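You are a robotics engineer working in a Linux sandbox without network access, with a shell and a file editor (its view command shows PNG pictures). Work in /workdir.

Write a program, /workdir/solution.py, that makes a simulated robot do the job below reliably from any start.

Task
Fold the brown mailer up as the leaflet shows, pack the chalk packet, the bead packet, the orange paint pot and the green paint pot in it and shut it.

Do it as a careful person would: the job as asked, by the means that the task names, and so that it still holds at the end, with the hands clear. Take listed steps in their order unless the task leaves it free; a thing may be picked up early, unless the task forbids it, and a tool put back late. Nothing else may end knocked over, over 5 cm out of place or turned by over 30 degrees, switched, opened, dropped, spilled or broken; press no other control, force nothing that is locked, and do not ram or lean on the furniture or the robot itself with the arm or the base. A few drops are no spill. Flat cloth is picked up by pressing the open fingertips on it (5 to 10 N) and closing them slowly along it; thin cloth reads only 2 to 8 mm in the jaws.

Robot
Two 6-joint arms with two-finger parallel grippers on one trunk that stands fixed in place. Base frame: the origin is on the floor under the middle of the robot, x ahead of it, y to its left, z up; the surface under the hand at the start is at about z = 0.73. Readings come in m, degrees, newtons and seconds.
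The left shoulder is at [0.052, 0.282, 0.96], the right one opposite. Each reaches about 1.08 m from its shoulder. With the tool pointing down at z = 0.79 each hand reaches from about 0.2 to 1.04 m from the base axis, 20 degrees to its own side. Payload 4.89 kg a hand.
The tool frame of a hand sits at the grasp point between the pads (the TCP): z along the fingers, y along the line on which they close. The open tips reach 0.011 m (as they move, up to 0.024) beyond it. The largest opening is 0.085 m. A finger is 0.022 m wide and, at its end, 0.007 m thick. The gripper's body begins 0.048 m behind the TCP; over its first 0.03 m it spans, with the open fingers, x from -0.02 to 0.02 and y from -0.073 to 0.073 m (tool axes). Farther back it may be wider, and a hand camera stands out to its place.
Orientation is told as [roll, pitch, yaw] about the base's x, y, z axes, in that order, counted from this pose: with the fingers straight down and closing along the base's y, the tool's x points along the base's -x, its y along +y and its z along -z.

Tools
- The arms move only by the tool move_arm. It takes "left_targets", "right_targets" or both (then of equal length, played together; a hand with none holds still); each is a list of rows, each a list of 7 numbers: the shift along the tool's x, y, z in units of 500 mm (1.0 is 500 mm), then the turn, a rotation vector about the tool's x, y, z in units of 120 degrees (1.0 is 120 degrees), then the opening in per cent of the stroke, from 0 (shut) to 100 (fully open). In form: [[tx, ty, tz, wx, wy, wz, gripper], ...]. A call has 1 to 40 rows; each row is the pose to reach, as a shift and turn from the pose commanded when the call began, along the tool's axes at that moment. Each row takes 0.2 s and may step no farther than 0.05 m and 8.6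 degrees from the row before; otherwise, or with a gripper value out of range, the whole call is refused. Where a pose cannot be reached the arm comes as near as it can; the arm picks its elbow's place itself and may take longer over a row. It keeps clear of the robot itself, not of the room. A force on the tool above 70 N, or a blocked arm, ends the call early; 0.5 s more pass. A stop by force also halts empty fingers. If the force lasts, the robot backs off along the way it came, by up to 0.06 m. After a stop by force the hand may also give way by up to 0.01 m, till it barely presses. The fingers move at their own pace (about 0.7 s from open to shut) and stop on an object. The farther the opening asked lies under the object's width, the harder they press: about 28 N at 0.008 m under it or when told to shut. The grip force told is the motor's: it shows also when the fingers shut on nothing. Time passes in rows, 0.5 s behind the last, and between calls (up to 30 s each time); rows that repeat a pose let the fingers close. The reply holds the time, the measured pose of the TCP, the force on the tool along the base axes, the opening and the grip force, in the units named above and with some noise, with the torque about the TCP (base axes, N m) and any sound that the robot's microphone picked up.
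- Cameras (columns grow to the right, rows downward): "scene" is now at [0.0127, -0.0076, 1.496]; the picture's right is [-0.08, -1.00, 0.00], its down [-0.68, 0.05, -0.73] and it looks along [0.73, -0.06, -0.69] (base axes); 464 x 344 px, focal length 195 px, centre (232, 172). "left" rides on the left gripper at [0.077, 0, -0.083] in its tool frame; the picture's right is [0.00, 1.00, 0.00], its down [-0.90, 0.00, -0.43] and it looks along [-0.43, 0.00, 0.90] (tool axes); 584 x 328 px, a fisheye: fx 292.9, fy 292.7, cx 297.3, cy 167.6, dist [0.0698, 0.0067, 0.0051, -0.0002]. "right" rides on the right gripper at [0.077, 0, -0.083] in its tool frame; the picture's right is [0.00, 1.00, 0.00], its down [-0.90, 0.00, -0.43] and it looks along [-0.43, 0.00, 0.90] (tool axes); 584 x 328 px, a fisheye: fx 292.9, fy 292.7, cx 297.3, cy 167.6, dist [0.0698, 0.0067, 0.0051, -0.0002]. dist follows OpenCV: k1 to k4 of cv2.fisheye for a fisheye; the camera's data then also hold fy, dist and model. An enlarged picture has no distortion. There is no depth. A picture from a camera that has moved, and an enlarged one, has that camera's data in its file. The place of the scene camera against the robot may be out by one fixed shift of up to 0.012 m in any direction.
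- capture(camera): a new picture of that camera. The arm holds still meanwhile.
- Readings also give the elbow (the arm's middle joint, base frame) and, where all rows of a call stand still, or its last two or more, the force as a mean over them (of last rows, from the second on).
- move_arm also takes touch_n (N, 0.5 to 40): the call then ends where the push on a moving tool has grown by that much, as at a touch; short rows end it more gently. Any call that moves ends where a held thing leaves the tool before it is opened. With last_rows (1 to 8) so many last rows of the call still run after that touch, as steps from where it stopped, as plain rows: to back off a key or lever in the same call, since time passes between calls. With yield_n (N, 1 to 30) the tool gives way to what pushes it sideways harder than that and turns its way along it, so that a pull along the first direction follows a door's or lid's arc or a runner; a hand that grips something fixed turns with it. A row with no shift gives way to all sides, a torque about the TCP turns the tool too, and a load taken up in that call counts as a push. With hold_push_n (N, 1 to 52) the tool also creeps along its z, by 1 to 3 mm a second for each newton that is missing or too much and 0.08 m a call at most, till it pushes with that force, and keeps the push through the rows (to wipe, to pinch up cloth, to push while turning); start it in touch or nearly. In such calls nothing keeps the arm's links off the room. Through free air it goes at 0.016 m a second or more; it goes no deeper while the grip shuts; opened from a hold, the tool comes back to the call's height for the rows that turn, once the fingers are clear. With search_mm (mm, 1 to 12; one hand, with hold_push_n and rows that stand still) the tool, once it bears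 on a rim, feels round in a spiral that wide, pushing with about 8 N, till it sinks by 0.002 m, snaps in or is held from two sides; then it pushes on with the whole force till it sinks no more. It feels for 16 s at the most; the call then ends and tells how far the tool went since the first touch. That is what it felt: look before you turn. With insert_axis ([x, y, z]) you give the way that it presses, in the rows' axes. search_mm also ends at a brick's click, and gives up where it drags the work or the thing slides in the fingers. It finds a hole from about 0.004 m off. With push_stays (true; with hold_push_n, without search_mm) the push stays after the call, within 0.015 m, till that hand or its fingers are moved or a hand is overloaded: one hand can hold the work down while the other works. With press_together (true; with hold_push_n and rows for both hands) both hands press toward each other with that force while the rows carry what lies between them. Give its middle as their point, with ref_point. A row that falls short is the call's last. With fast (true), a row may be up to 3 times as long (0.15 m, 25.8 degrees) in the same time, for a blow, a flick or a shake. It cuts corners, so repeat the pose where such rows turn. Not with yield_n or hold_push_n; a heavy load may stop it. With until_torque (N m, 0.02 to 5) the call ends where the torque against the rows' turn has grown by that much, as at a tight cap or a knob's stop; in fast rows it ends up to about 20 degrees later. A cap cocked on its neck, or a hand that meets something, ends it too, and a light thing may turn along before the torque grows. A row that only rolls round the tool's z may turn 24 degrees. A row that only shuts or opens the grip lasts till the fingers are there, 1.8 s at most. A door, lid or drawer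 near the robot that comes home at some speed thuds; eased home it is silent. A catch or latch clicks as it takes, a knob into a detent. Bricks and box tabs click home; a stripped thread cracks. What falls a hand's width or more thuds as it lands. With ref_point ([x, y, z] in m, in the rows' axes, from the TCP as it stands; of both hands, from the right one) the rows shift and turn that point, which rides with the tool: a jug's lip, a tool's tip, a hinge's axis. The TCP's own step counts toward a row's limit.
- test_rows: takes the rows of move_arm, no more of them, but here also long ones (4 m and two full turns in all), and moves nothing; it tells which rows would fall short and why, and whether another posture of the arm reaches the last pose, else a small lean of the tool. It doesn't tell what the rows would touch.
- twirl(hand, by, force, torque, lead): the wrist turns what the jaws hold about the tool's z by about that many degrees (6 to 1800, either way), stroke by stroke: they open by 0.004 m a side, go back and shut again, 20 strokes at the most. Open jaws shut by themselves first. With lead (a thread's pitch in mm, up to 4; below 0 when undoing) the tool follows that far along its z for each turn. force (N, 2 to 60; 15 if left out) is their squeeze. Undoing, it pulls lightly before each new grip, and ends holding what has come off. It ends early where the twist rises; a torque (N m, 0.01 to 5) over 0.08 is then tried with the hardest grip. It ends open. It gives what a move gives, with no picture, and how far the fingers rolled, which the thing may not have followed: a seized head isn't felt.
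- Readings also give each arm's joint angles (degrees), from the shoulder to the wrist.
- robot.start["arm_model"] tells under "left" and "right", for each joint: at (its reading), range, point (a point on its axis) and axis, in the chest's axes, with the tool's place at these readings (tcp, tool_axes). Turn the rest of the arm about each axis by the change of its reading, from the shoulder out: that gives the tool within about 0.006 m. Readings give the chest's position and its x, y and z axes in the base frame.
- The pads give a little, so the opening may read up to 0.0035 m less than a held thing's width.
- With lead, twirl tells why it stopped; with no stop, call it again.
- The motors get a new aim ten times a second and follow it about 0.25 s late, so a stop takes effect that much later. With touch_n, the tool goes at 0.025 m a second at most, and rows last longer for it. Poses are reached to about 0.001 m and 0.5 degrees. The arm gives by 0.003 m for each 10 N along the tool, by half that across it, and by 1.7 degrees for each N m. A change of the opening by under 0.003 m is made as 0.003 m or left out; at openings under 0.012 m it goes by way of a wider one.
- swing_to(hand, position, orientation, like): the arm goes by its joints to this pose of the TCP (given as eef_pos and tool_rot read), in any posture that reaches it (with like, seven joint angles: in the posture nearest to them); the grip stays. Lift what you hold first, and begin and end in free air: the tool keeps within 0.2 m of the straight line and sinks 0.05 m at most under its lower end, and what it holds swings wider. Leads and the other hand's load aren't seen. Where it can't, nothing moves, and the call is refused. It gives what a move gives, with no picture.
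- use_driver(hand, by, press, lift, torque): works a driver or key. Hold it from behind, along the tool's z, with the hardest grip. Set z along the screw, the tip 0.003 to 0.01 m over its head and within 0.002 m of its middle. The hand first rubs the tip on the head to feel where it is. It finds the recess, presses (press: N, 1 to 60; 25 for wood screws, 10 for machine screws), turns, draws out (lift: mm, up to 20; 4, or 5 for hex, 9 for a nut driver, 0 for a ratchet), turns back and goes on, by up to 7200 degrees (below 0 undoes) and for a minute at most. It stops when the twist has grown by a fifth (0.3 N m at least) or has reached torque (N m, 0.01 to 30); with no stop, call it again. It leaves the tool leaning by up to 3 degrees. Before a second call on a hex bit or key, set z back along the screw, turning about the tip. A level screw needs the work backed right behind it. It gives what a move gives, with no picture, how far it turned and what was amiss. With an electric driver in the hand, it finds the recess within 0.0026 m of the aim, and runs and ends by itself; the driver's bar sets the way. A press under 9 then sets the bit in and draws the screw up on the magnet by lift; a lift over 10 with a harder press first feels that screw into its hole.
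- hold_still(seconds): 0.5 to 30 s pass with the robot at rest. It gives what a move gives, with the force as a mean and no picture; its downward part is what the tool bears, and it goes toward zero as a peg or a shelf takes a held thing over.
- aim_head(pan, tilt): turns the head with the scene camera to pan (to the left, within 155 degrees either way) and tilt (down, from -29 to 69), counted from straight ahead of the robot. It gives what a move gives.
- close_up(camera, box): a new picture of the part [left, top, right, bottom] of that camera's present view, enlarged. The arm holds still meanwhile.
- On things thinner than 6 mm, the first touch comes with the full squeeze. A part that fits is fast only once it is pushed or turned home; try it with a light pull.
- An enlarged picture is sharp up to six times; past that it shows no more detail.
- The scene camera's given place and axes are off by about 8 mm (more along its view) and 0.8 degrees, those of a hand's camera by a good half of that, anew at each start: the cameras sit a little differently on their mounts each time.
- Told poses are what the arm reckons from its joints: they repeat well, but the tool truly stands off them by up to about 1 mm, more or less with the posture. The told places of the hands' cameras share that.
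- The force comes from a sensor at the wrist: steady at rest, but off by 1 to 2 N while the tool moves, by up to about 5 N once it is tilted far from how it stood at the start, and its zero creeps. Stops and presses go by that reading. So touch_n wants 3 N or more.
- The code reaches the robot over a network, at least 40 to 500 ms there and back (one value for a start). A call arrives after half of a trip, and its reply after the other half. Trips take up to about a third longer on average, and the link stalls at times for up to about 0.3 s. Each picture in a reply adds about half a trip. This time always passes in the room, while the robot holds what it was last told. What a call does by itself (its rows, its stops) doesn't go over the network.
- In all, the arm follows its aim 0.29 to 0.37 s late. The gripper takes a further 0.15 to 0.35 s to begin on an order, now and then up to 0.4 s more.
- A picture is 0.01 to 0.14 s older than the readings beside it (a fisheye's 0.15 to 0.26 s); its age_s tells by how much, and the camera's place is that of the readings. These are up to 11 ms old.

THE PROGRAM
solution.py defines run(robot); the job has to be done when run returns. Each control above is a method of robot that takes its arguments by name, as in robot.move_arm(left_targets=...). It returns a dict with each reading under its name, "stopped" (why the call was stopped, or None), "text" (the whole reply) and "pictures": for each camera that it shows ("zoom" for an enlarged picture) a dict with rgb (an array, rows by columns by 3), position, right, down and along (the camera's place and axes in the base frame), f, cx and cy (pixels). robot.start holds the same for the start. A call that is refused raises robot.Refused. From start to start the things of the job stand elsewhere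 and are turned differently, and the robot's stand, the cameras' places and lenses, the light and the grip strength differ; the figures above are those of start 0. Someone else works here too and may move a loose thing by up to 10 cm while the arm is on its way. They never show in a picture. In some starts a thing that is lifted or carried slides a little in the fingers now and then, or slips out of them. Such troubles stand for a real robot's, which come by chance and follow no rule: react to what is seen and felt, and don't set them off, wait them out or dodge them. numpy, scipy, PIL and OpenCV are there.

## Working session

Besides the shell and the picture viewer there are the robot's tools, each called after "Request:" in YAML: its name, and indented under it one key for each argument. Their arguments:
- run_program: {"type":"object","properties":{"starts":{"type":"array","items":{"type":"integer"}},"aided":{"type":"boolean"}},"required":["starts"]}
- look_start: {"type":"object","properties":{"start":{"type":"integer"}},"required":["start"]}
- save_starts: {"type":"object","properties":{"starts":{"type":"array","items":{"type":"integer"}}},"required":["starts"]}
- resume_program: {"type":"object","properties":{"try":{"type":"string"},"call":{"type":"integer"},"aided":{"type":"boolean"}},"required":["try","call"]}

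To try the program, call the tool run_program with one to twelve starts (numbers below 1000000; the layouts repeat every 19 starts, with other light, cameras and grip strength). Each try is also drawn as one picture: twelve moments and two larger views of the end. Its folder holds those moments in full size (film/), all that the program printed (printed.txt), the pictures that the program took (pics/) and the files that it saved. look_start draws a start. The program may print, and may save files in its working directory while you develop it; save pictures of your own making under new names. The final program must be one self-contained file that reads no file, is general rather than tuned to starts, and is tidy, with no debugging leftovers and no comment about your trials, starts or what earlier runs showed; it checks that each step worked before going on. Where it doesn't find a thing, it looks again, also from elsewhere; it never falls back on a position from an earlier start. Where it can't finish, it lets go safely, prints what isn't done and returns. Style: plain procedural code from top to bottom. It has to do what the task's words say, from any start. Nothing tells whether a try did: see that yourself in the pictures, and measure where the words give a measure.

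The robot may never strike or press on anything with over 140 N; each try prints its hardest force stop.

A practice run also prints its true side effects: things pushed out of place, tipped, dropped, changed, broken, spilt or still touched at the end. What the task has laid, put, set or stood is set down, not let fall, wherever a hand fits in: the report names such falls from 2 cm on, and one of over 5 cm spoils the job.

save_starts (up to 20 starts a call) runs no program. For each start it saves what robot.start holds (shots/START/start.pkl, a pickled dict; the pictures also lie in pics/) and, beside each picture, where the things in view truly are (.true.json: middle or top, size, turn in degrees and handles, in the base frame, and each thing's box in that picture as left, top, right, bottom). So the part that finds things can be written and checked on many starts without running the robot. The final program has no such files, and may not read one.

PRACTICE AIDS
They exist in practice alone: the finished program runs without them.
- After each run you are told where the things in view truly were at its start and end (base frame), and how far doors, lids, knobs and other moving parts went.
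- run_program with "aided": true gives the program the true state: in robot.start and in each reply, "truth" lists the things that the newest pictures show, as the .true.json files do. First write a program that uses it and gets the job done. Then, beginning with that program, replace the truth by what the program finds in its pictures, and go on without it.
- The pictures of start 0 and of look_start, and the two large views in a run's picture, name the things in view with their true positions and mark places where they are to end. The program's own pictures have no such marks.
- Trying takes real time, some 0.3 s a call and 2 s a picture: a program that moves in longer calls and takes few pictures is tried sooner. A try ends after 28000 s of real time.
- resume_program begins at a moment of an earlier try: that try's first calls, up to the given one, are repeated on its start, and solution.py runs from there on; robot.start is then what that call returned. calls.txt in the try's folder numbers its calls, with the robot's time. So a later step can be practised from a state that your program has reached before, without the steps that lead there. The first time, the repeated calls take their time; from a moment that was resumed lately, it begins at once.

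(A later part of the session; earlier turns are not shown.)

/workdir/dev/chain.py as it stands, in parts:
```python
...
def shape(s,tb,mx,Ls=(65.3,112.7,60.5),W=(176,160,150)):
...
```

```bash
cd /workdir/runs; grep -l "slipped out" */log.txt; grep -n "pack.*left the tool" */log.txt | cut -c1-330; awk '/== STEP 15/,0' 050_start5/log.txt | cut -c1-200
```

```text
047_start17/log.txt
047_start17/log.txt:220:237 607s approach:301<pack:1114 | R(-13,-70,103.6) w31.7 F(-0,0,0) bead =[ -14. -165.   11.]t0 @0.2,-1.4,0.1 !!stopped in row 6 (right hand): the held thing left the tool; the commanded pose is now the measured one !!{'heard': 'thud'}
== STEP 15 pack the chalk packet n=208 t=586 @-0.4,-0.8,0.0
   GOODS chalk packet scene [ 818.8 -215.6  -18.2    4. ] err [-1.2 -0.6 -0.2]
210 591s approach:305<pick<pack:1119 | R(151,-338,116.5) w64.0 F(-1,0,1) @-0.4,-0.8,0.0  
   GOODS chalk packet right [ 819.8 -215.7  -18.3    4. ] err [-0.2 -0.7 -0.3]
212 593s pick:1095<pack:1119 | R(167,-342,43.1) w64.0 F(0,-0,0)   
213 595s pick:1096<pack:1119 | R(173,-344,17.1) w64.0 F(-0,0,-0)   
214 598s set_opening:312<pick<pack:1119 | R(174,-344,12.9) w40.0 F(0,-0,-0)   
215 602s approach:305<pack:1122 | R(-15,-229,96.7) w40.0 F(0,-0,-0) chalk=[ -16. -230.   98.]t0   
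   LOOK 216 moved 0.1 share 0.90 box 653,132,-1.0 err @-0.5,-0.8,0.0 F=90/88 B=89/88 Lid=-22/-23
217 605s approach:305<pack:1124 | R(-10,18,104.5) w40.0 F(0,-0,-0) chalk=[-11.  18. 106.]t0 @-0.5,-0.8,0.0  
218 607s pack:1125 | R(7,18,28.0) w40.0 F(-1,0,0) chalk=[ 5. 18. 29.]t0   
219 609s pack:1127 | R(11,18,11.9) w40.0 F(-1,0,1) chalk=[ 9. 17. 13.]t0   
220 611s set_opening:312<pack:1128 | R(11,18,12.9) w46.1 F(-0,0,0)   
221 612s pack:1130 | R(3,18,42.2) w46.1 F(-0,-0,0)   
222 615s set_opening:312<pack:1132 | R(4,18,39.2) w0.0 F(-0,0,0)   
223 617s pack:1134 | R(10,-18,9.0) w0.0 F(-1,-0,1)   
224 620s pack:1135 | R(10,10,12.0) w0.0 F(-0,0,0) chalk=[ 9. 54. 13.]t0   
225 621s pack:1136 | R(-9,10,99.8) w0.0 F(-0,0,0)   
226 623s approach:305<in_mailer<pack:1137 | R(-56,-23,157.6) w0.0 F(-0,-0,-0)   
228 626s pack:1138 | R(-16,-230,148.3) w40.5 F(-0,0,0)   
== STEP 16 pack the bead packet n=228 t=626 @-0.5,-0.8,0.0
   GOODS bead packet scene None err False
   GOODS bead packet scene None err False
   GOODS bead packet scene None err False
232 630s approach:305<find_goods<pick | R(-34,-396,235.8) w0.0 F(0,0,0)   
   GOODS bead packet right [ 798.4 -284.6  -19.8    4. ] err [ 1.4 -0.6 -1.8]
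234 633s approach:305<pick<pack:1119 | R(132,-406,114.9) w64.4 F(-0,-0,0)   
   GOODS bead packet right [ 797.7 -283.8  161.7    4. ] err [ 0.7  0.2 -0.3]
236 635s pick:1095<pack:1119 | R(146,-411,42.7) w64.4 F(-0,0,1)   
237 637s pick:1096<pack:1119 | R(151,-413,16.8) w64.4 F(-0,0,0)   
238 640s set_opening:312<pick<pack:1119 | R(152,-414,12.6) w39.6 F(-0,0,1)   
239 643s approach:305<pack:1122 | R(-15,-231,96.8) w39.6 F(0,0,-0) bead =[ -16. -231.   99.]t0   
   LOOK 240 moved 0.2 share 0.91 box 654,132,-1.0 err @-0.7,-1.0,0.0 F=90/88 B=89/88 Lid=-22/-23
241 647s approach:305<pack:1124 | R(-11,-18,104.3) w39.6 F(-0,-0,-0) bead =[-12. -18. 106.]t0 @-0.7,-1.0,0.0  
242 648s pack:1125 | R(7,-19,27.3) w39.6 F(0,0,0) bead =[  6. -19.  29.]t0   
243 650s pack:1127 | R(10,-18,11.8) w39.6 F(0,-0,1) bead =[ 10. -19.  14.]t0   
244 653s set_opening:312<pack:1128 | R(10,-18,12.7) w45.6 F(0,-0,0)   
245 654s pack:1130 | R(4,-19,41.5) w45.6 F(-0,-0,0)   
246 657s set_opening:312<pack:1132 | R(4,-19,38.8) w0.0 F(0,-0,0)   
247 659s pack:1134 | R(10,18,9.4) w0.0 F(0,-0,0)   
248 661s pack:1135 | R(10,-10,12.1) w0.0 F(0,-0,1) bead =[  9. -56.  14.]t0   
249 663s pack:1136 | R(-9,-10,100.2) w0.0 F(0,0,0)   
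250 665s approach:305<in_mailer<pack:1137 | R(-56,-25,157.8) w0.0 F(1,0,0)   
252 668s pack:1138 | R(-16,-229,148.1) w40.0 F(-0,-0,0)   
== STEP 17 pack the green paint pot n=252 t=668 @-0.7,-1.0,0.0
   GOODS green paint pot scene None err False
   GOODS green paint pot scene None err False
   GOODS green paint pot scene None err False
256 673s approach:305<find_goods<pick | R(-33,-395,236.1) w0.0 F(-1,0,0)   
   GOODS green paint pot right [ 698.2 -250.2    4.9    4. ] err [ 3.2 -0.2 22.9]
258 676s approach:305<pick<pack:1119 | R(31,-387,116.5) w59.2 F(0,-0,0)   
   GOODS green paint pot right [ 697.4 -250.3    4.9    4. ] err [ 2.4 -0.3 22.9]
260 678s pick:1095<pack:1119 | R(45,-383,45.0) w59.2 F(-0,-0,0)   
261 680s pick:1096<pack:1119 | R(50,-382,19.4) w59.2 F(-0,-0,-0)   
262 683s set_opening:312<pick<pack:1119 | R(51,-382,15.8) w36.0 F(-0,-0,-0)   
263 686s approach:305<pack:1122 | R(-15,-230,96.4) w36.0 F(0,-0,-0) green=[ -16. -230.   97.]t0   
   LOOK 264 moved 0.1 share 0.91 box 654,132,-1.1 err @-0.7,-1.0,0.1 F=90/88 B=89/88 Lid=-22/-23
265 689s approach:305<pack:1124 | R(14,-1,105.3) w36.0 F(0,-0,0) green=[ 12.  -1. 106.]t0 @-0.7,-1.0,0.1  
266 691s pack:1125 | R(30,0,29.2) w36.0 F(-0,0,0) green=[29. -0. 30.]t0   
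267 693s pack:1127 | R(35,0,14.7) w36.0 F(0,-0,3) green=[33. -0. 15.]t0   
268 695s set_opening:312<pack:1128 | R(34,-0,13.1) w41.6 F(-0,1,0)   
269 697s pack:1130 | R(28,0,42.5) w41.6 F(-0,0,0)   
270 698s pack:1136 | R(9,-0,131.5) w41.6 F(-0,0,-0)   
271 700s approach:305<in_mailer<pack:1137 | R(-56,-24,158.2) w0.0 F(0,0,0)   
273 703s pack:1138 | R(-14,-229,148.2) w35.1 F(-1,0,0)   
== STEP 18 pack the orange paint pot n=273 t=703 @-0.7,-1.0,0.1
   GOODS orange paint pot scene None err False
   GOODS orange paint pot scene None err False
   GOODS orange paint pot scene None err False
277 708s approach:305<find_goods<pick | R(-32,-395,237.0) w0.0 F(-1,0,-0)   
   GOODS orange paint pot right [ 720.3 -182.3   -8.3    4. ] err [ 2.3 -0.3  9.7]
279 711s approach:305<pick<pack:1119 | R(52,-322,115.8) w59.2 F(-0,-1,0)   
   GOODS orange paint pot right [ 719.7 -182.1   -5.1    4. ] err [ 1.7 -0.1 12.9]
281 714s pick:1095<pack:1119 | R(66,-315,45.0) w59.2 F(0,0,-0)   
282 716s pick:1096<pack:1119 | R(71,-313,18.9) w59.2 F(-0,0,-1)   
283 718s set_opening:312<pick<pack:1119 | R(72,-313,15.4) w35.6 F(0,0,-1)   
284 721s approach:305<pack:1122 | R(-15,-230,96.4) w35.6 F(1,0,-0) orang=[ -16. -230.   97.]t0   
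   LOOK 285 moved 0.1 share 0.90 box 654,132,-1.1 err @-0.8,-1.0,0.1 F=90/88 B=89/88 Lid=-22/-23
286 724s approach:305<pack:1124 | R(-25,0,107.1) w35.6 F(-0,-0,0) orang=[-27.   0. 108.]t0 @-0.8,-1.0,0.1  
287 726s pack:1125 | R(-8,-0,29.6) w35.6 F(-0,0,-0) orang=[-10.  -0.  30.]t0   
288 728s pack:1127 | R(-5,-0,14.2) w35.6 F(-0,0,3) orang=[-7. -1. 15.]t0   
289 730s set_opening:312<pack:1128 | R(-5,-0,12.9) w41.2 F(0,1,0)   
290 732s pack:1130 | R(-11,-0,42.3) w41.2 F(0,0,0)   
291 733s pack:1136 | R(-30,-0,130.7) w41.2 F(0,0,-0)   
292 735s approach:305<in_mailer<pack:1137 | R(-57,-24,157.9) w0.0 F(0,1,-0)   
294 738s pack:1138 | R(-16,-230,147.2) w35.1 F(-0,0,0)   
== STEP 19 crease the tuck flap n=294 t=738 @-0.8,-1.0,0.1
295 740s park:320<crease_tuck:1144 | R(-225,-476,265.6) w35.1 F(-0,-0,0)   
   LOOK 296 moved 0.1 share 0.90 box 654,132,-1.0 err @-0.8,-1.0,0.0 F=91/88 B=89/88 Lid=-22/-23
297 745s approach:305<crease_tuck:1147 | L(123,-1,274.7) w68.7 F(2,2,-1) @-0.8,-1.0,0.0  
298 746s crease_tuck:1148 | L(124,-0,206.3) w68.7 F(-1,-1,0)   
299 750s crease_tuck:1149 | L(107,-0,201.7) w2.8 F(-0,-1,-0) chalk=[16. 55. 13.]t0 bead =[ 16. -56.  14.]t0 orang=[-2. -0. 15.]t0 green=[40. -0. 15.]t0 tk=21 Lid=-21 @5.2,0.1,0.0  
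300 758s crease_tuck:1151 | L(86,0,180.5) w2.8 F(0,-0,10) tk=96 Lid=-25 B=91 @8.2,0.2,0.0  
301 760s crease_tuck:1152 | L(79,0,200.5) w3.2 F(-0,-0,5) tk=51 Lid=-17   
302 763s set_opening:312<crease_tuck:1153 | L(78,0,200.7) w34.0 F(-1,1,0) Lid=-20   
303 764s crease_tuck:1154 | L(33,1,266.0) w34.0 F(-1,1,0)   
304 768s park:320<crease_tuck:1156 | L(-210,385,266.5) w34.0 F(-0,-1,-1)   
   LOOK 305 moved 9.8 share 0.97 box 663,132,-1.3 err @-1.0,-0.3,0.3 F=91/88 B=91/91 Lid=-18/-20 tk=49/51
== STEP 20 fold the wings in n=305 t=768 @-1.0,-0.3,0.3
306 773s approach:305<fold_wings:1167 | L(89,135,177.7) w40.7 F(-1,-1,0) | R(88,-136,176.7) w41.6 F(0,-0,-0) @-1.0,-0.3,0.3  
307 775s fold_wings:1169 | L(81,117,137.4) w40.7 F(0,0,-0) | R(81,-117,138.0) w41.6 F(0,0,0)   
308 777s fold_wings:1170 | L(72,116,139.6) w3.2 F(0,-2,-0) | R(72,-116,139.7) w2.8 F(1,2,1) Lid=-11 @1.0,-0.3,0.3  
309 786s fold_wings:1173 | L(-21,78,92.0) w3.2 F(-1,-0,1) | R(-20,-79,92.8) w3.2 F(0,2,5) orang=[-18.  -1.  15.]t0 rw=92 lw=92   
310 788s set_opening:312<fold_wings:1175 | L(-21,78,92.0) w14.8 F(-0,1,2) lw=88 @2.0,-0.3,0.3  
311 790s fold_wings:1177 | L(-58,78,105.7) w14.8 F(1,1,1) Lid=44   
312 794s approach:305<fold_wings:1178 | L(28,10,119.2) w0.0 F(1,-0,0)   
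313 796s fold_wings:1180 | L(25,10,114.6) w0.0 F(0,0,1)   
314 799s set_opening:312<fold_wings:1181 | R(-20,-79,91.4) w14.8 F(-0,0,2) rw=88   
315 800s fold_wings:1183 | R(-57,-79,105.4) w14.8 F(1,1,1) @1.0,-0.3,0.3  
316 802s fold_wings:1184 | R(-107,-109,124.7) w0.0 F(1,1,2) chalk=[ 3. 55. 13.]t0 bead =[  3. -56.  14.]t0 @-0.0,-0.3,0.3  
== STEP 21 shut the lid n=316 t=802 @-0.0,-0.3,0.3
317 803s shut_lid:1190 | L(21,10,111.7) w0.0 F(1,1,3) Lid=46 @-2.0,-0.4,0.3  
318 808s approach:305<shut_lid:1191 | R(-75,-0,147.9) w0.0 F(-0,0,2) orang=[-22.  -1.  15.]t0 green=[28.  0. 15.]t0 @-3.0,-0.4,0.3  
319 811s shut_lid:1192 | R(-38,0,94.7) w0.0 F(-3,-0,0) chalk=[12. 57. 13.]t0 bead =[ 12. -57.  14.]t0 orang=[-11.  -1.  15.]t0 green=[39.  1. 15.]t0 tk=113 Lid=52 @9.0,-0.1,1.3  
320 813s shut_lid:1194 | L(17,10,107.2) w0.0 F(3,0,1) | R(-41,0,87.4) w0.0 F(-3,0,0) Lid=56   
321 815s shut_lid:1194 | L(13,10,102.7) w0.0 F(5,1,3) | R(-44,-0,81.5) w0.0 F(-3,0,-2) tk=110 Lid=61 @8.0,-0.1,1.3  
322 816s shut_lid:1194 | L(10,10,97.2) w0.0 F(3,-1,4) | R(-48,-0,78.3) w0.0 F(-3,0,-1) tk=105 Lid=66 @7.9,0.9,1.3  
323 818s shut_lid:1194 | L(5,10,89.3) w0.0 F(0,1,2) | R(-52,0,75.3) w0.0 F(-0,0,-0) tk=102 Lid=73 @6.9,0.8,1.3  
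324 820s shut_lid:1196 | R(-91,-0,69.8) w0.0 F(0,0,-0)   
325 822s shut_lid:1198 | L(3,10,83.2) w0.0 F(1,1,2) Lid=78 tk=100   
326 823s shut_lid:1198 | L(2,10,78.4) w0.0 F(-1,1,2) orang=[-14.   0.  15.]t0 green=[36.  2. 15.]t0 Lid=82 tk=97 @5.9,0.8,1.3  
327 825s shut_lid:1198 | L(2,10,74.1) w0.0 F(-1,1,3) Lid=85 tk=95   
328 826s shut_lid:1198 | L(2,10,70.6) w0.0 F(-1,0,3) Lid=88 tk=92   
329 828s shut_lid:1198 | L(1,10,67.2) w0.0 F(1,1,4) Lid=91 tk=89   
330 829s shut_lid:1198 | L(2,10,66.3) w0.0 F(-3,0,10)   
331 831s shut_lid:1198 | L(2,10,66.1) w0.0 F(-5,0,18)   
332 833s shut_lid:1201 | L(1,10,150.1) w0.0 F(-0,0,-1) RT=78   
333 838s park:320<shut_lid:1202 | L(-222,382,267.3) w0.0 F(0,1,-0) | R(-234,-477,265.8) w0.0 F(-0,1,-1)   
   LOOK 334 moved 9.5 share 0.96 box 671,133,-0.4 err @-1.6,-0.2,0.4 F=91/88 B=91/91 Lid=90/91 tk=90/89
END F=88 lfe=90 rfe=90 tk=89 Lid=91 B=91 rbe=90 lbe=90 RI=100 RT=78 RO=90 LI=99 LT=80 LO=90 rw=88 lw=88
```

```bash
cd /workdir/dev; cat geo.py | head -80; sed -n 205,240p ../runs/047_start17/log.txt | cut -c1-250
```

```text
# clearance model (mm, blank frame)
import numpy as np, cv2
from scipy.spatial import cKDTree
from scipy.spatial.transform import Rotation as Rot
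R0=np.diag([-1.,1.,-1.])
def A(*a): return np.array(a,float)
def rv(v): return Rot.from_rotvec(np.radians(np.asarray(v,float))).as_matrix()
def cs(a): return np.cos(np.radians(a)),np.sin(np.radians(a))
def ori(cam,lean=0,to=0):
    c,s=cs(to); return rv(A(-s,c,0)*lean)@rv([0,0,cam-180])@R0
def tipz(w): return np.interp(w/0.85,[0,25,50,75,100],[24,23.8,21.8,17.6,11])
def box(x,y,z,d=4):
    g=[np.linspace(a,b,max(2,int(abs(b-a)/d)+1)) for a,b in (x,y,z)]
    P=np.stack(np.meshgrid(*g,indexing='ij'),-1); m=np.ones(P.shape[:3],bool); m[1:-1,1:-1,1:-1]=False
    return P[m]
def cyl(r,z0,z1,d=5):
    a=np.linspace(0,2*np.pi,int(2*np.pi*r/d),endpoint=False)
    return np.vstack([np.c_[rr*np.cos(a),rr*np.sin(a),a*0+z] for z in np.arange(z0,z1+.1,d) for rr in ([r] if z>z0 else [r,r*.7,r*.4])])*A(1,1,-1)
_c={}
def hand(w=0):
    """points in tool frame (TCP origin), and whether they belong to the fingertip (first 30 mm)"""
    if w in _c: return _c[w]
    t=tipz(w); P=[]
    for s in (1,-1):
        for d in np.arange(0,112,3.):
            out=np.interp(d,[0,6,36,46,87,100,112],[w/2+7,w/2+13,w/2+13,w/2+33,63+w*.15,60+w*.1,38])
            inn=np.interp(d,[0,37,45,88,90],[w/2,w/2,w/2+5,7,0]); hx=np.interp(d,[0,36,42,90,112],[11,11,19.5,20,30])
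            P.append(box((-hx,hx),(s*inn,s*out),(t-d,t-d))) 
    P+=[cyl(37.5,90,140),cyl(45,140,260),box((60,90),(-20,20),(-80,-118)),box((30,60),(-10,10),(-105,-120)),box((-53,-30),(-12,12),(-84,-124))]
    P=np.unique(np.vstack(P),axis=0); _c[w]=P; return P
def place(q,R,w=0,side=0,skip=0):
    P=hand(w); t=tipz(w); P=P[P[:,2]<=t-skip+1e-6]
    return (P-A(0,side*w/2,t))@R.T+A(*q)
def poly(pts,d=4):
    pts=np.array(pts,float); lo=pts.min(0); hi=pts.max(0)
    G=np.stack(np.meshgrid(np.arange(lo[0],hi[0],d),np.arange(lo[1],hi[1],d)),-1).reshape(-1,2)
    G=G[[cv2.pointPolygonTest(pts.astype(np.float32),tuple(map(float,g)),False)>=0 for g in G]]
    E=[a+(b-a)*t for a,b in zip(pts,np.roll(pts,1,0)) for t in np.linspace(0,1,int(np.linalg.norm(b-a)/2)+2)]
    G=np.vstack([G,E]); return np.c_[G,np.full(len(G),1.35)]
def rect(x0,x1,y0,y1): return poly([(x0,y0),(x1,y0),(x1,y1),(x0,y1)])
FL={'F':rect(-124.3,-59,-88,88),'B':rect(59,124.3,-88,88),'Lid':rect(124.3,237,-80,80),'tuck':poly([(237,-75),(276,-75),(291,-68),(297.5,-53),(297.5,53),(291,68),(276,75),(237,75)]),
 'e':poly([(62,87),(122.5,87),(120.5,117.5),(106,142.5),(62,142.5)]),'w':poly([(126.5,80),(232.5,80),(213,135.3),(176,135.3),(153,122),(140,110)]),
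 'O':rect(-60.7,60.7,90.7,155.8),'T':rect(-57,57,155.8,162.7),'I':rect(-55,55,162.7,227),'base':rect(-59,59,-90.7,90.7)}
def fold(P,pt,ax,a):
    o=A(*pt,1.35); return (P-o)@rv(A(*ax)*a).T+o
def mailer(**a):
    g=lambda k,d=90: a.get(k,d); M={'base':FL['base']}
    fB=lambda P: fold(P,(59,0),(0,-1,0),g('B')); fF=lambda P: fold(P,(-59,0),(0,1,0),g('F')); fL=lambda P: fB(fold(P,(124.3,0),(0,-1,0),g('Lid',-22)))
    M['F']=fF(FL['F']); M['B']=fB(FL['B']); M['Lid']=fL(FL['Lid']); M['tuck']=fL(fold(FL['tuck'],(237,0),(0,-1,0),g('tuck',0)))
    for s,n in ((1,'l'),(-1,'r')):
        m=A(1,s,1); N=n.upper()
        M[n+'fe']=fF(fold(FL['e'],(0,87),(1,0,0),g(n+'fe'))*A(-1,s,1)); M[n+'be']=fB(fold(FL['e'],(0,87),(1,0,0),g(n+'be'))*m)
        M[n+'w']=fL(fold(FL['w'],(0,80),(1,0,0),g(n+'w',0))*m)
        fO=lambda P: fold(P,(0,90.7),(1,0,0),g(N+'O')); fT=lambda P: fO(fold(P,(0,155.8),(1,0,0),g(N+'T')))
        M[N+'O']=fO(FL['O'])*m; M[N+'T']=fT(FL['T'])*m; M[N+'I']=fT(fold(FL['I'],(0,162.7),(1,0,0),g(N+'I')))*m
    return M
def dist(P,Q): return min(99,cKDTree(Q).query(P,distance_upper_bound=99)[0].min())
def near(P,M,lim=12):
    T=cKDTree(P); o={k:round(float(T.query(v,distance_upper_bound=60)[0].min())-1.35,1) for k,v in M.items()}
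    o['table']=round(float(P[:,2].min()),1)
    return {k:v for k,v in o.items() if v<lim}
def draw(M,hands,out,views=((0,2),(1,2),(1,0)),k=1.3,lim=((-200,260),(-230,230),(-10,300))):
    ims=[]
    for i,j in views:
        im=np.full((int(460*k),int((lim[i][1]-lim[i][0])*k),3),255,np.uint8)
        for P,c in [(np.vstack(list(M.values())),(40,110,170))]+list(zip(hands,[(255,0,0),(0,150,0),(0,0,255),(200,0,200)]*5)):
            u=((P[:,i]-lim[i][0])*k).astype(int); v=(im.shape[0]-1-(P[:,j]-lim[j][0])*k).astype(int)
            if i==1: u=im.shape[1]-1-u
            ok=(u>=0)&(v>=0)&(u<im.shape[1])&(v<im.shape[0]); im[v[ok],u[ok]]=c
        ims.append(im)
    cv2.imwrite(out,np.hstack(ims))
import pickle
AM=pickle.load(open('/workdir/shots/17/start.pkl','rb'))['arm_model']
def fk(h,q):
    m=AM[h]; R=np.eye(3); t=np.zeros(3); pts=[];axs=[]
    for i in range(7):
        p=A(*m['point'][i]); a=A(*m['axis'][i]); pts.append(R@p+t); axs.append(R@a)
        Q=rv(a*(q[i]-m['at'][i])); t=R@(p-Q@p)+t; R=R@Q
    o=A(0,0,0.96); return R@A(*m['tcp'])+t+o,R@np.array(m['tool_axes']).T,np.array(pts)+o,np.array(axs)
def ik(h,p,R,q=None):
222 582s pack:1117 | R(6,43,37.0) w40.0 F(-1,1,2) orang=[-6.  2. 18.]t14   
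223 585s set_opening:308<pack:1118 | R(6,42,38.1) w46.0 F(-0,0,3) chalk=[ 6. 46. 13.]t0 orang=[-6. -1. 15.]t1 F=89   
224 586s pack:1120 | R(2,36,56.0) w46.0 F(-0,1,0)   
225 587s pack:1121 | R(-15,11,134.6) w46.0 F(-0,0,0)   
226 589s approach:301<in_mailer<pack:1122 | R(-54,-20,159.2) w0.0 F(0,1,1)   
228 591s pack:1123 | R(-16,-224,149.4) w40.0 F(-0,-1,-0)   
== STEP 18 pack the bead packet n=228 t=591 @0.1,-1.4,0.2
   GOODS bead packet scene [ 773.1 -171.8  134.4    4. ] err [-0.9  1.2 -0.6]
230 595s approach:301<pick<pack:1103 | R(77,-329,115.4) w64.5 F(0,0,0)   
   GOODS bead packet right [ 774.5 -171.7  -45.     4. ] err [ 0.5  1.3 -0. ]
232 597s pick:1085<pack:1103 | R(89,-340,42.9) w64.5 F(0,0,0)   
233 599s pick:1086<pack:1103 | R(93,-344,17.5) w64.5 F(1,1,-0)   
234 601s set_opening:308<pick<pack:1103 | R(94,-344,13.2) w39.6 F(1,1,0)   
235 605s approach:301<pack:1112 | R(-15,-237,97.5) w39.6 F(1,0,-1) bead =[ -14. -236.   99.]t18   
   LOOK 236 moved 0.2 share 0.88 box 688,174,-1.1 err @0.2,-1.4,0.1 F=93/89 B=89/88 Lid=-22/-21
237 607s approach:301<pack:1114 | R(-13,-70,103.6) w31.7 F(-0,0,0) bead =[ -14. -165.   11.]t0 @0.2,-1.4,0.1 !!stopped in row 6 (right hand): the held thing left the tool; the commanded pose is now the measured one !!{'heard': 'thud'}
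238 608s approach:301<pack:1114 | L(-243,342,267.1) w30.4 F(-1,0,0) | R(-12,-16,104.9) w31.7 F(-1,-0,0)   
XX FAILED pack the bead packet the bead packet slipped out of the fingers
END F=89 lfe=90 rfe=90 tk=-3 B=88 Lid=-21 rbe=90 lbe=90 RI=99 RT=81 RO=90 LI=99 LT=81 LO=90
```

View /workdir/runs/050_start5/film.png

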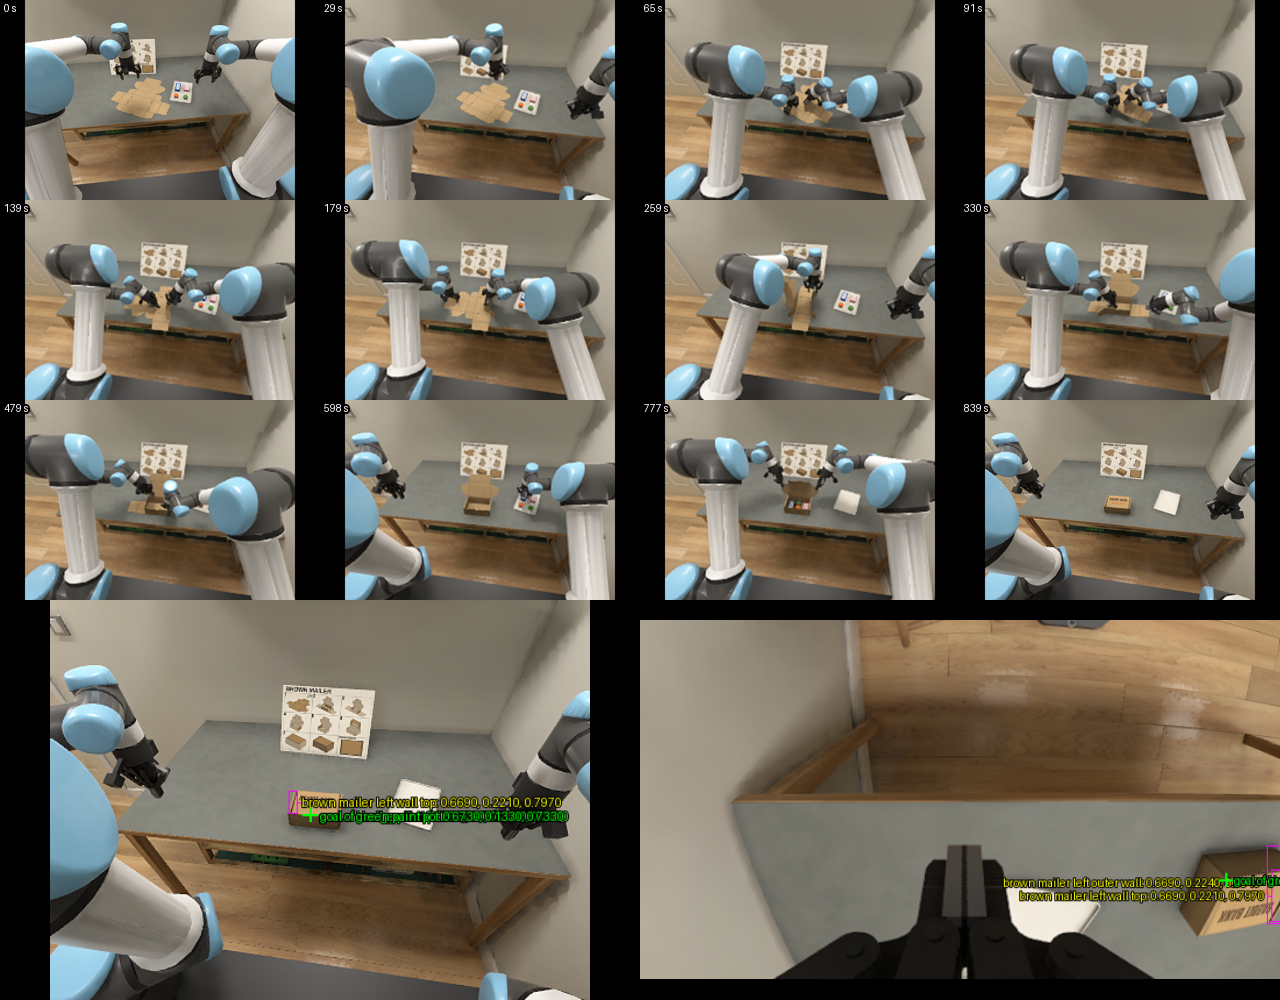

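```bash
cd /workdir/runs; ls 050_start5/pics | tail -42 | grep png | tr '\n' ' '; python - <<'E'
import cv2,numpy as np,glob
ims=[]
for r in ('049_start0','050_start5','050_start18','050_start14','050_start3'):
    f=sorted(glob.glob(f'{r}/pics/*right.png'))[-1]; im=cv2.imread(f)
    hsv=cv2.cvtColor(cv2.GaussianBlur(im.astype(np.float32),(0,0),.7)/255,cv2.COLOR_BGR2HSV)
    m=(abs(hsv[...,0]-22)<9)&(hsv[...,1]>.52)&(hsv[...,2]>.13)
    s=cv2.cvtColor((hsv[...,1]*255).astype(np.uint8),cv2.COLOR_GRAY2BGR); s[m,2]=255
    ims.append(np.vstack([im[:,150:450],s[:,150:450]]))
cv2.imwrite('/tmp/o.png',np.hstack(ims))
E
```

```text
275_right.png 278_right.png 283_zoom.png 295_right.png 297_zoom.png 298_zoom.png 299_zoom.png 301_right.png 303_right.png 308_zoom.png 317_right.png 319_zoom.png 320_zoom.png 321_zoom.png 323_right.png 325_right.png 330_zoom.png 338_right.png 342_zoom.png 351_zoom.png 382_zoom.png 
```

View /tmp/o.png

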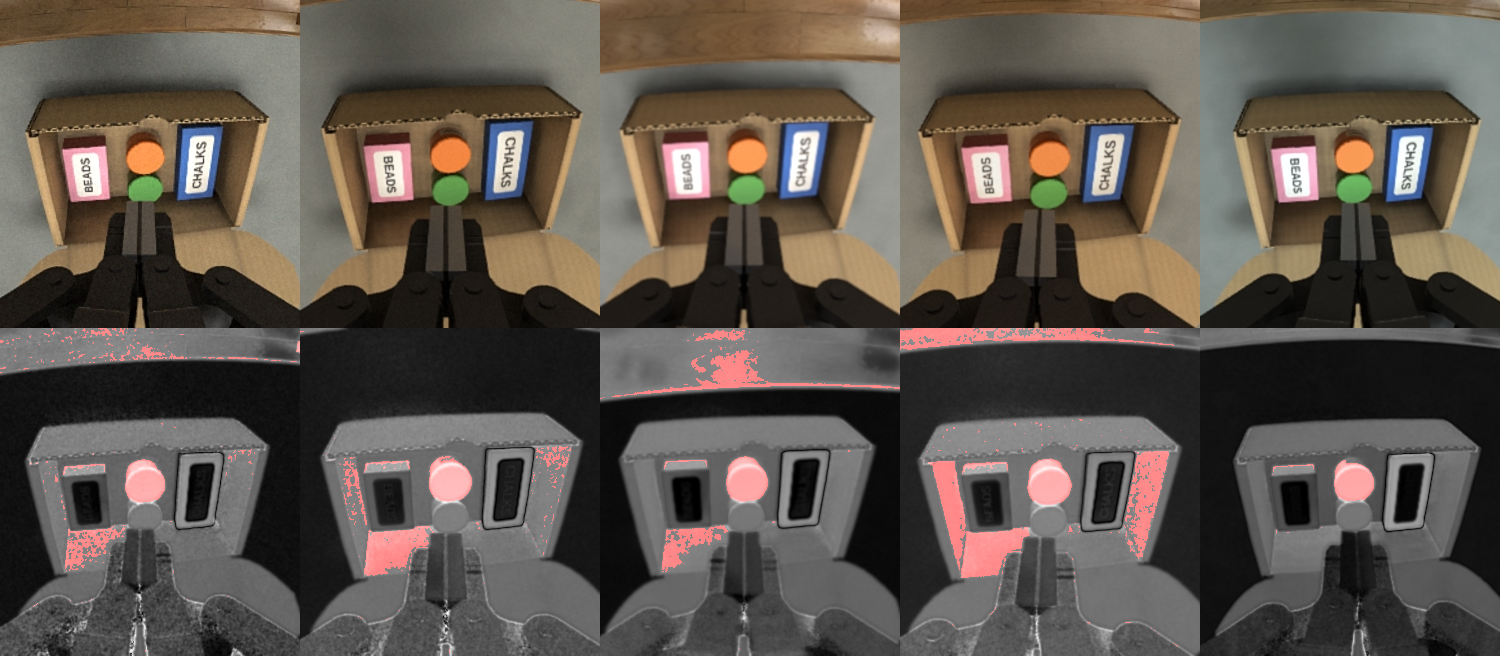

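```bash
cd /workdir/runs; python - <<'E'
import cv2,numpy as np,glob
np.set_printoptions(precision=2,suppress=True,linewidth=200)
def H(f):
    im=cv2.imread(f); return cv2.cvtColor(cv2.GaussianBlur(im.astype(np.float32),(0,0),.7)/255,cv2.COLOR_BGR2HSV)
for r in ('049_start0','050_start5','050_start18','050_start14','050_start3'):
    hsv=H(sorted(glob.glob(f'{r}/pics/*right.png'))[-1])
    box=np.zeros(hsv.shape[:2],bool); box[100:260,180:420]=1
    m=(abs(hsv[...,0]-22)<12)&(hsv[...,2]>.13)&box
    top=m&(hsv[...,2]>.75)&(hsv[...,1]>.55); near=cv2.dilate(top.astype(np.uint8),np.ones((25,25)))>0
    card=m&~near
    print(r,'top',np.percentile(hsv[top],[5,50,95],axis=0).T.ravel(),'card S',np.percentile(hsv[card][:,1],[50,90,99,99.9]),'V(S>.5)',np.percentile(hsv[card&(hsv[...,1]>.5)][:,2],[50,99]))
for n in range(19):
  for cam in ('right',):
    hsv=H(f'../shots/{n}/pics/000_{cam}.png'); m=(abs(hsv[...,0]-22)<9)&(hsv[...,2]>.7)&(hsv[...,1]>.5)
    k,l,st,_=cv2.connectedComponentsWithStats(m.astype(np.uint8))
    if k>1:
        i=st[1:,4].argmax()+1; print(n,st[i,4],np.median(hsv[l==i],0),end=' | ')
E
```

```text
049_start0 top [24.06 25.26 26.05  0.65  0.68  0.7   0.83  0.99  1.  ] card S [0.48 0.53 0.64 0.67] V(S>.5) [0.31 0.54]
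050_start5 top [22.65 23.14 23.74  0.7   0.73  0.74  0.82  0.96  0.96] card S [0.5  0.57 0.66 0.69] V(S>.5) [0.3  0.52]
050_start18 top [23.32 25.4  25.81  0.64  0.65  0.68  0.82  1.    1.  ] card S [0.46 0.51 0.58 0.63] V(S>.5) [0.34 0.41]
050_start14 top [23.28 23.89 24.74  0.67  0.69  0.7   0.81  0.94  0.95] card S [0.52 0.56 0.68 0.7 ] V(S>.5) [0.35 0.57]
050_start3 top [24.46 25.24 26.1   0.63  0.66  0.67  0.83  0.98  0.99] card S [0.44 0.51 0.59 0.6 ] V(S>.5) [0.24 0.3 ]
0 266 [25.89  0.74  0.99] | 1 291 [27.44  0.72  0.99] | 2 259 [25.37  0.73  0.99] | 3 216 [25.87  0.67  0.97] | 4 273 [23.68  0.71  0.99] | 5 484 [23.61  0.73  0.97] | 6 259 [24.4   0.66  0.97] | 7 189 [24.3   0.68  0.96] | 8 179 [25.24  0.68  0.98] | 9 781 [21.72  0.66  0.95] | 10 242 [26.24  0.67  0.99] | 11 278 [25.4   0.67  0.99] | 12 206 [29.51  0.72  0.99] | 13 374 [23.06  0.69  0.78] | 14 27 [23.85  0.67  0.83] | 16 363 [26.36  0.75  0.99] | 17 219 [25.32  0.75  0.94] | 18 36 [23.56  0.65  0.9 ] | 
```

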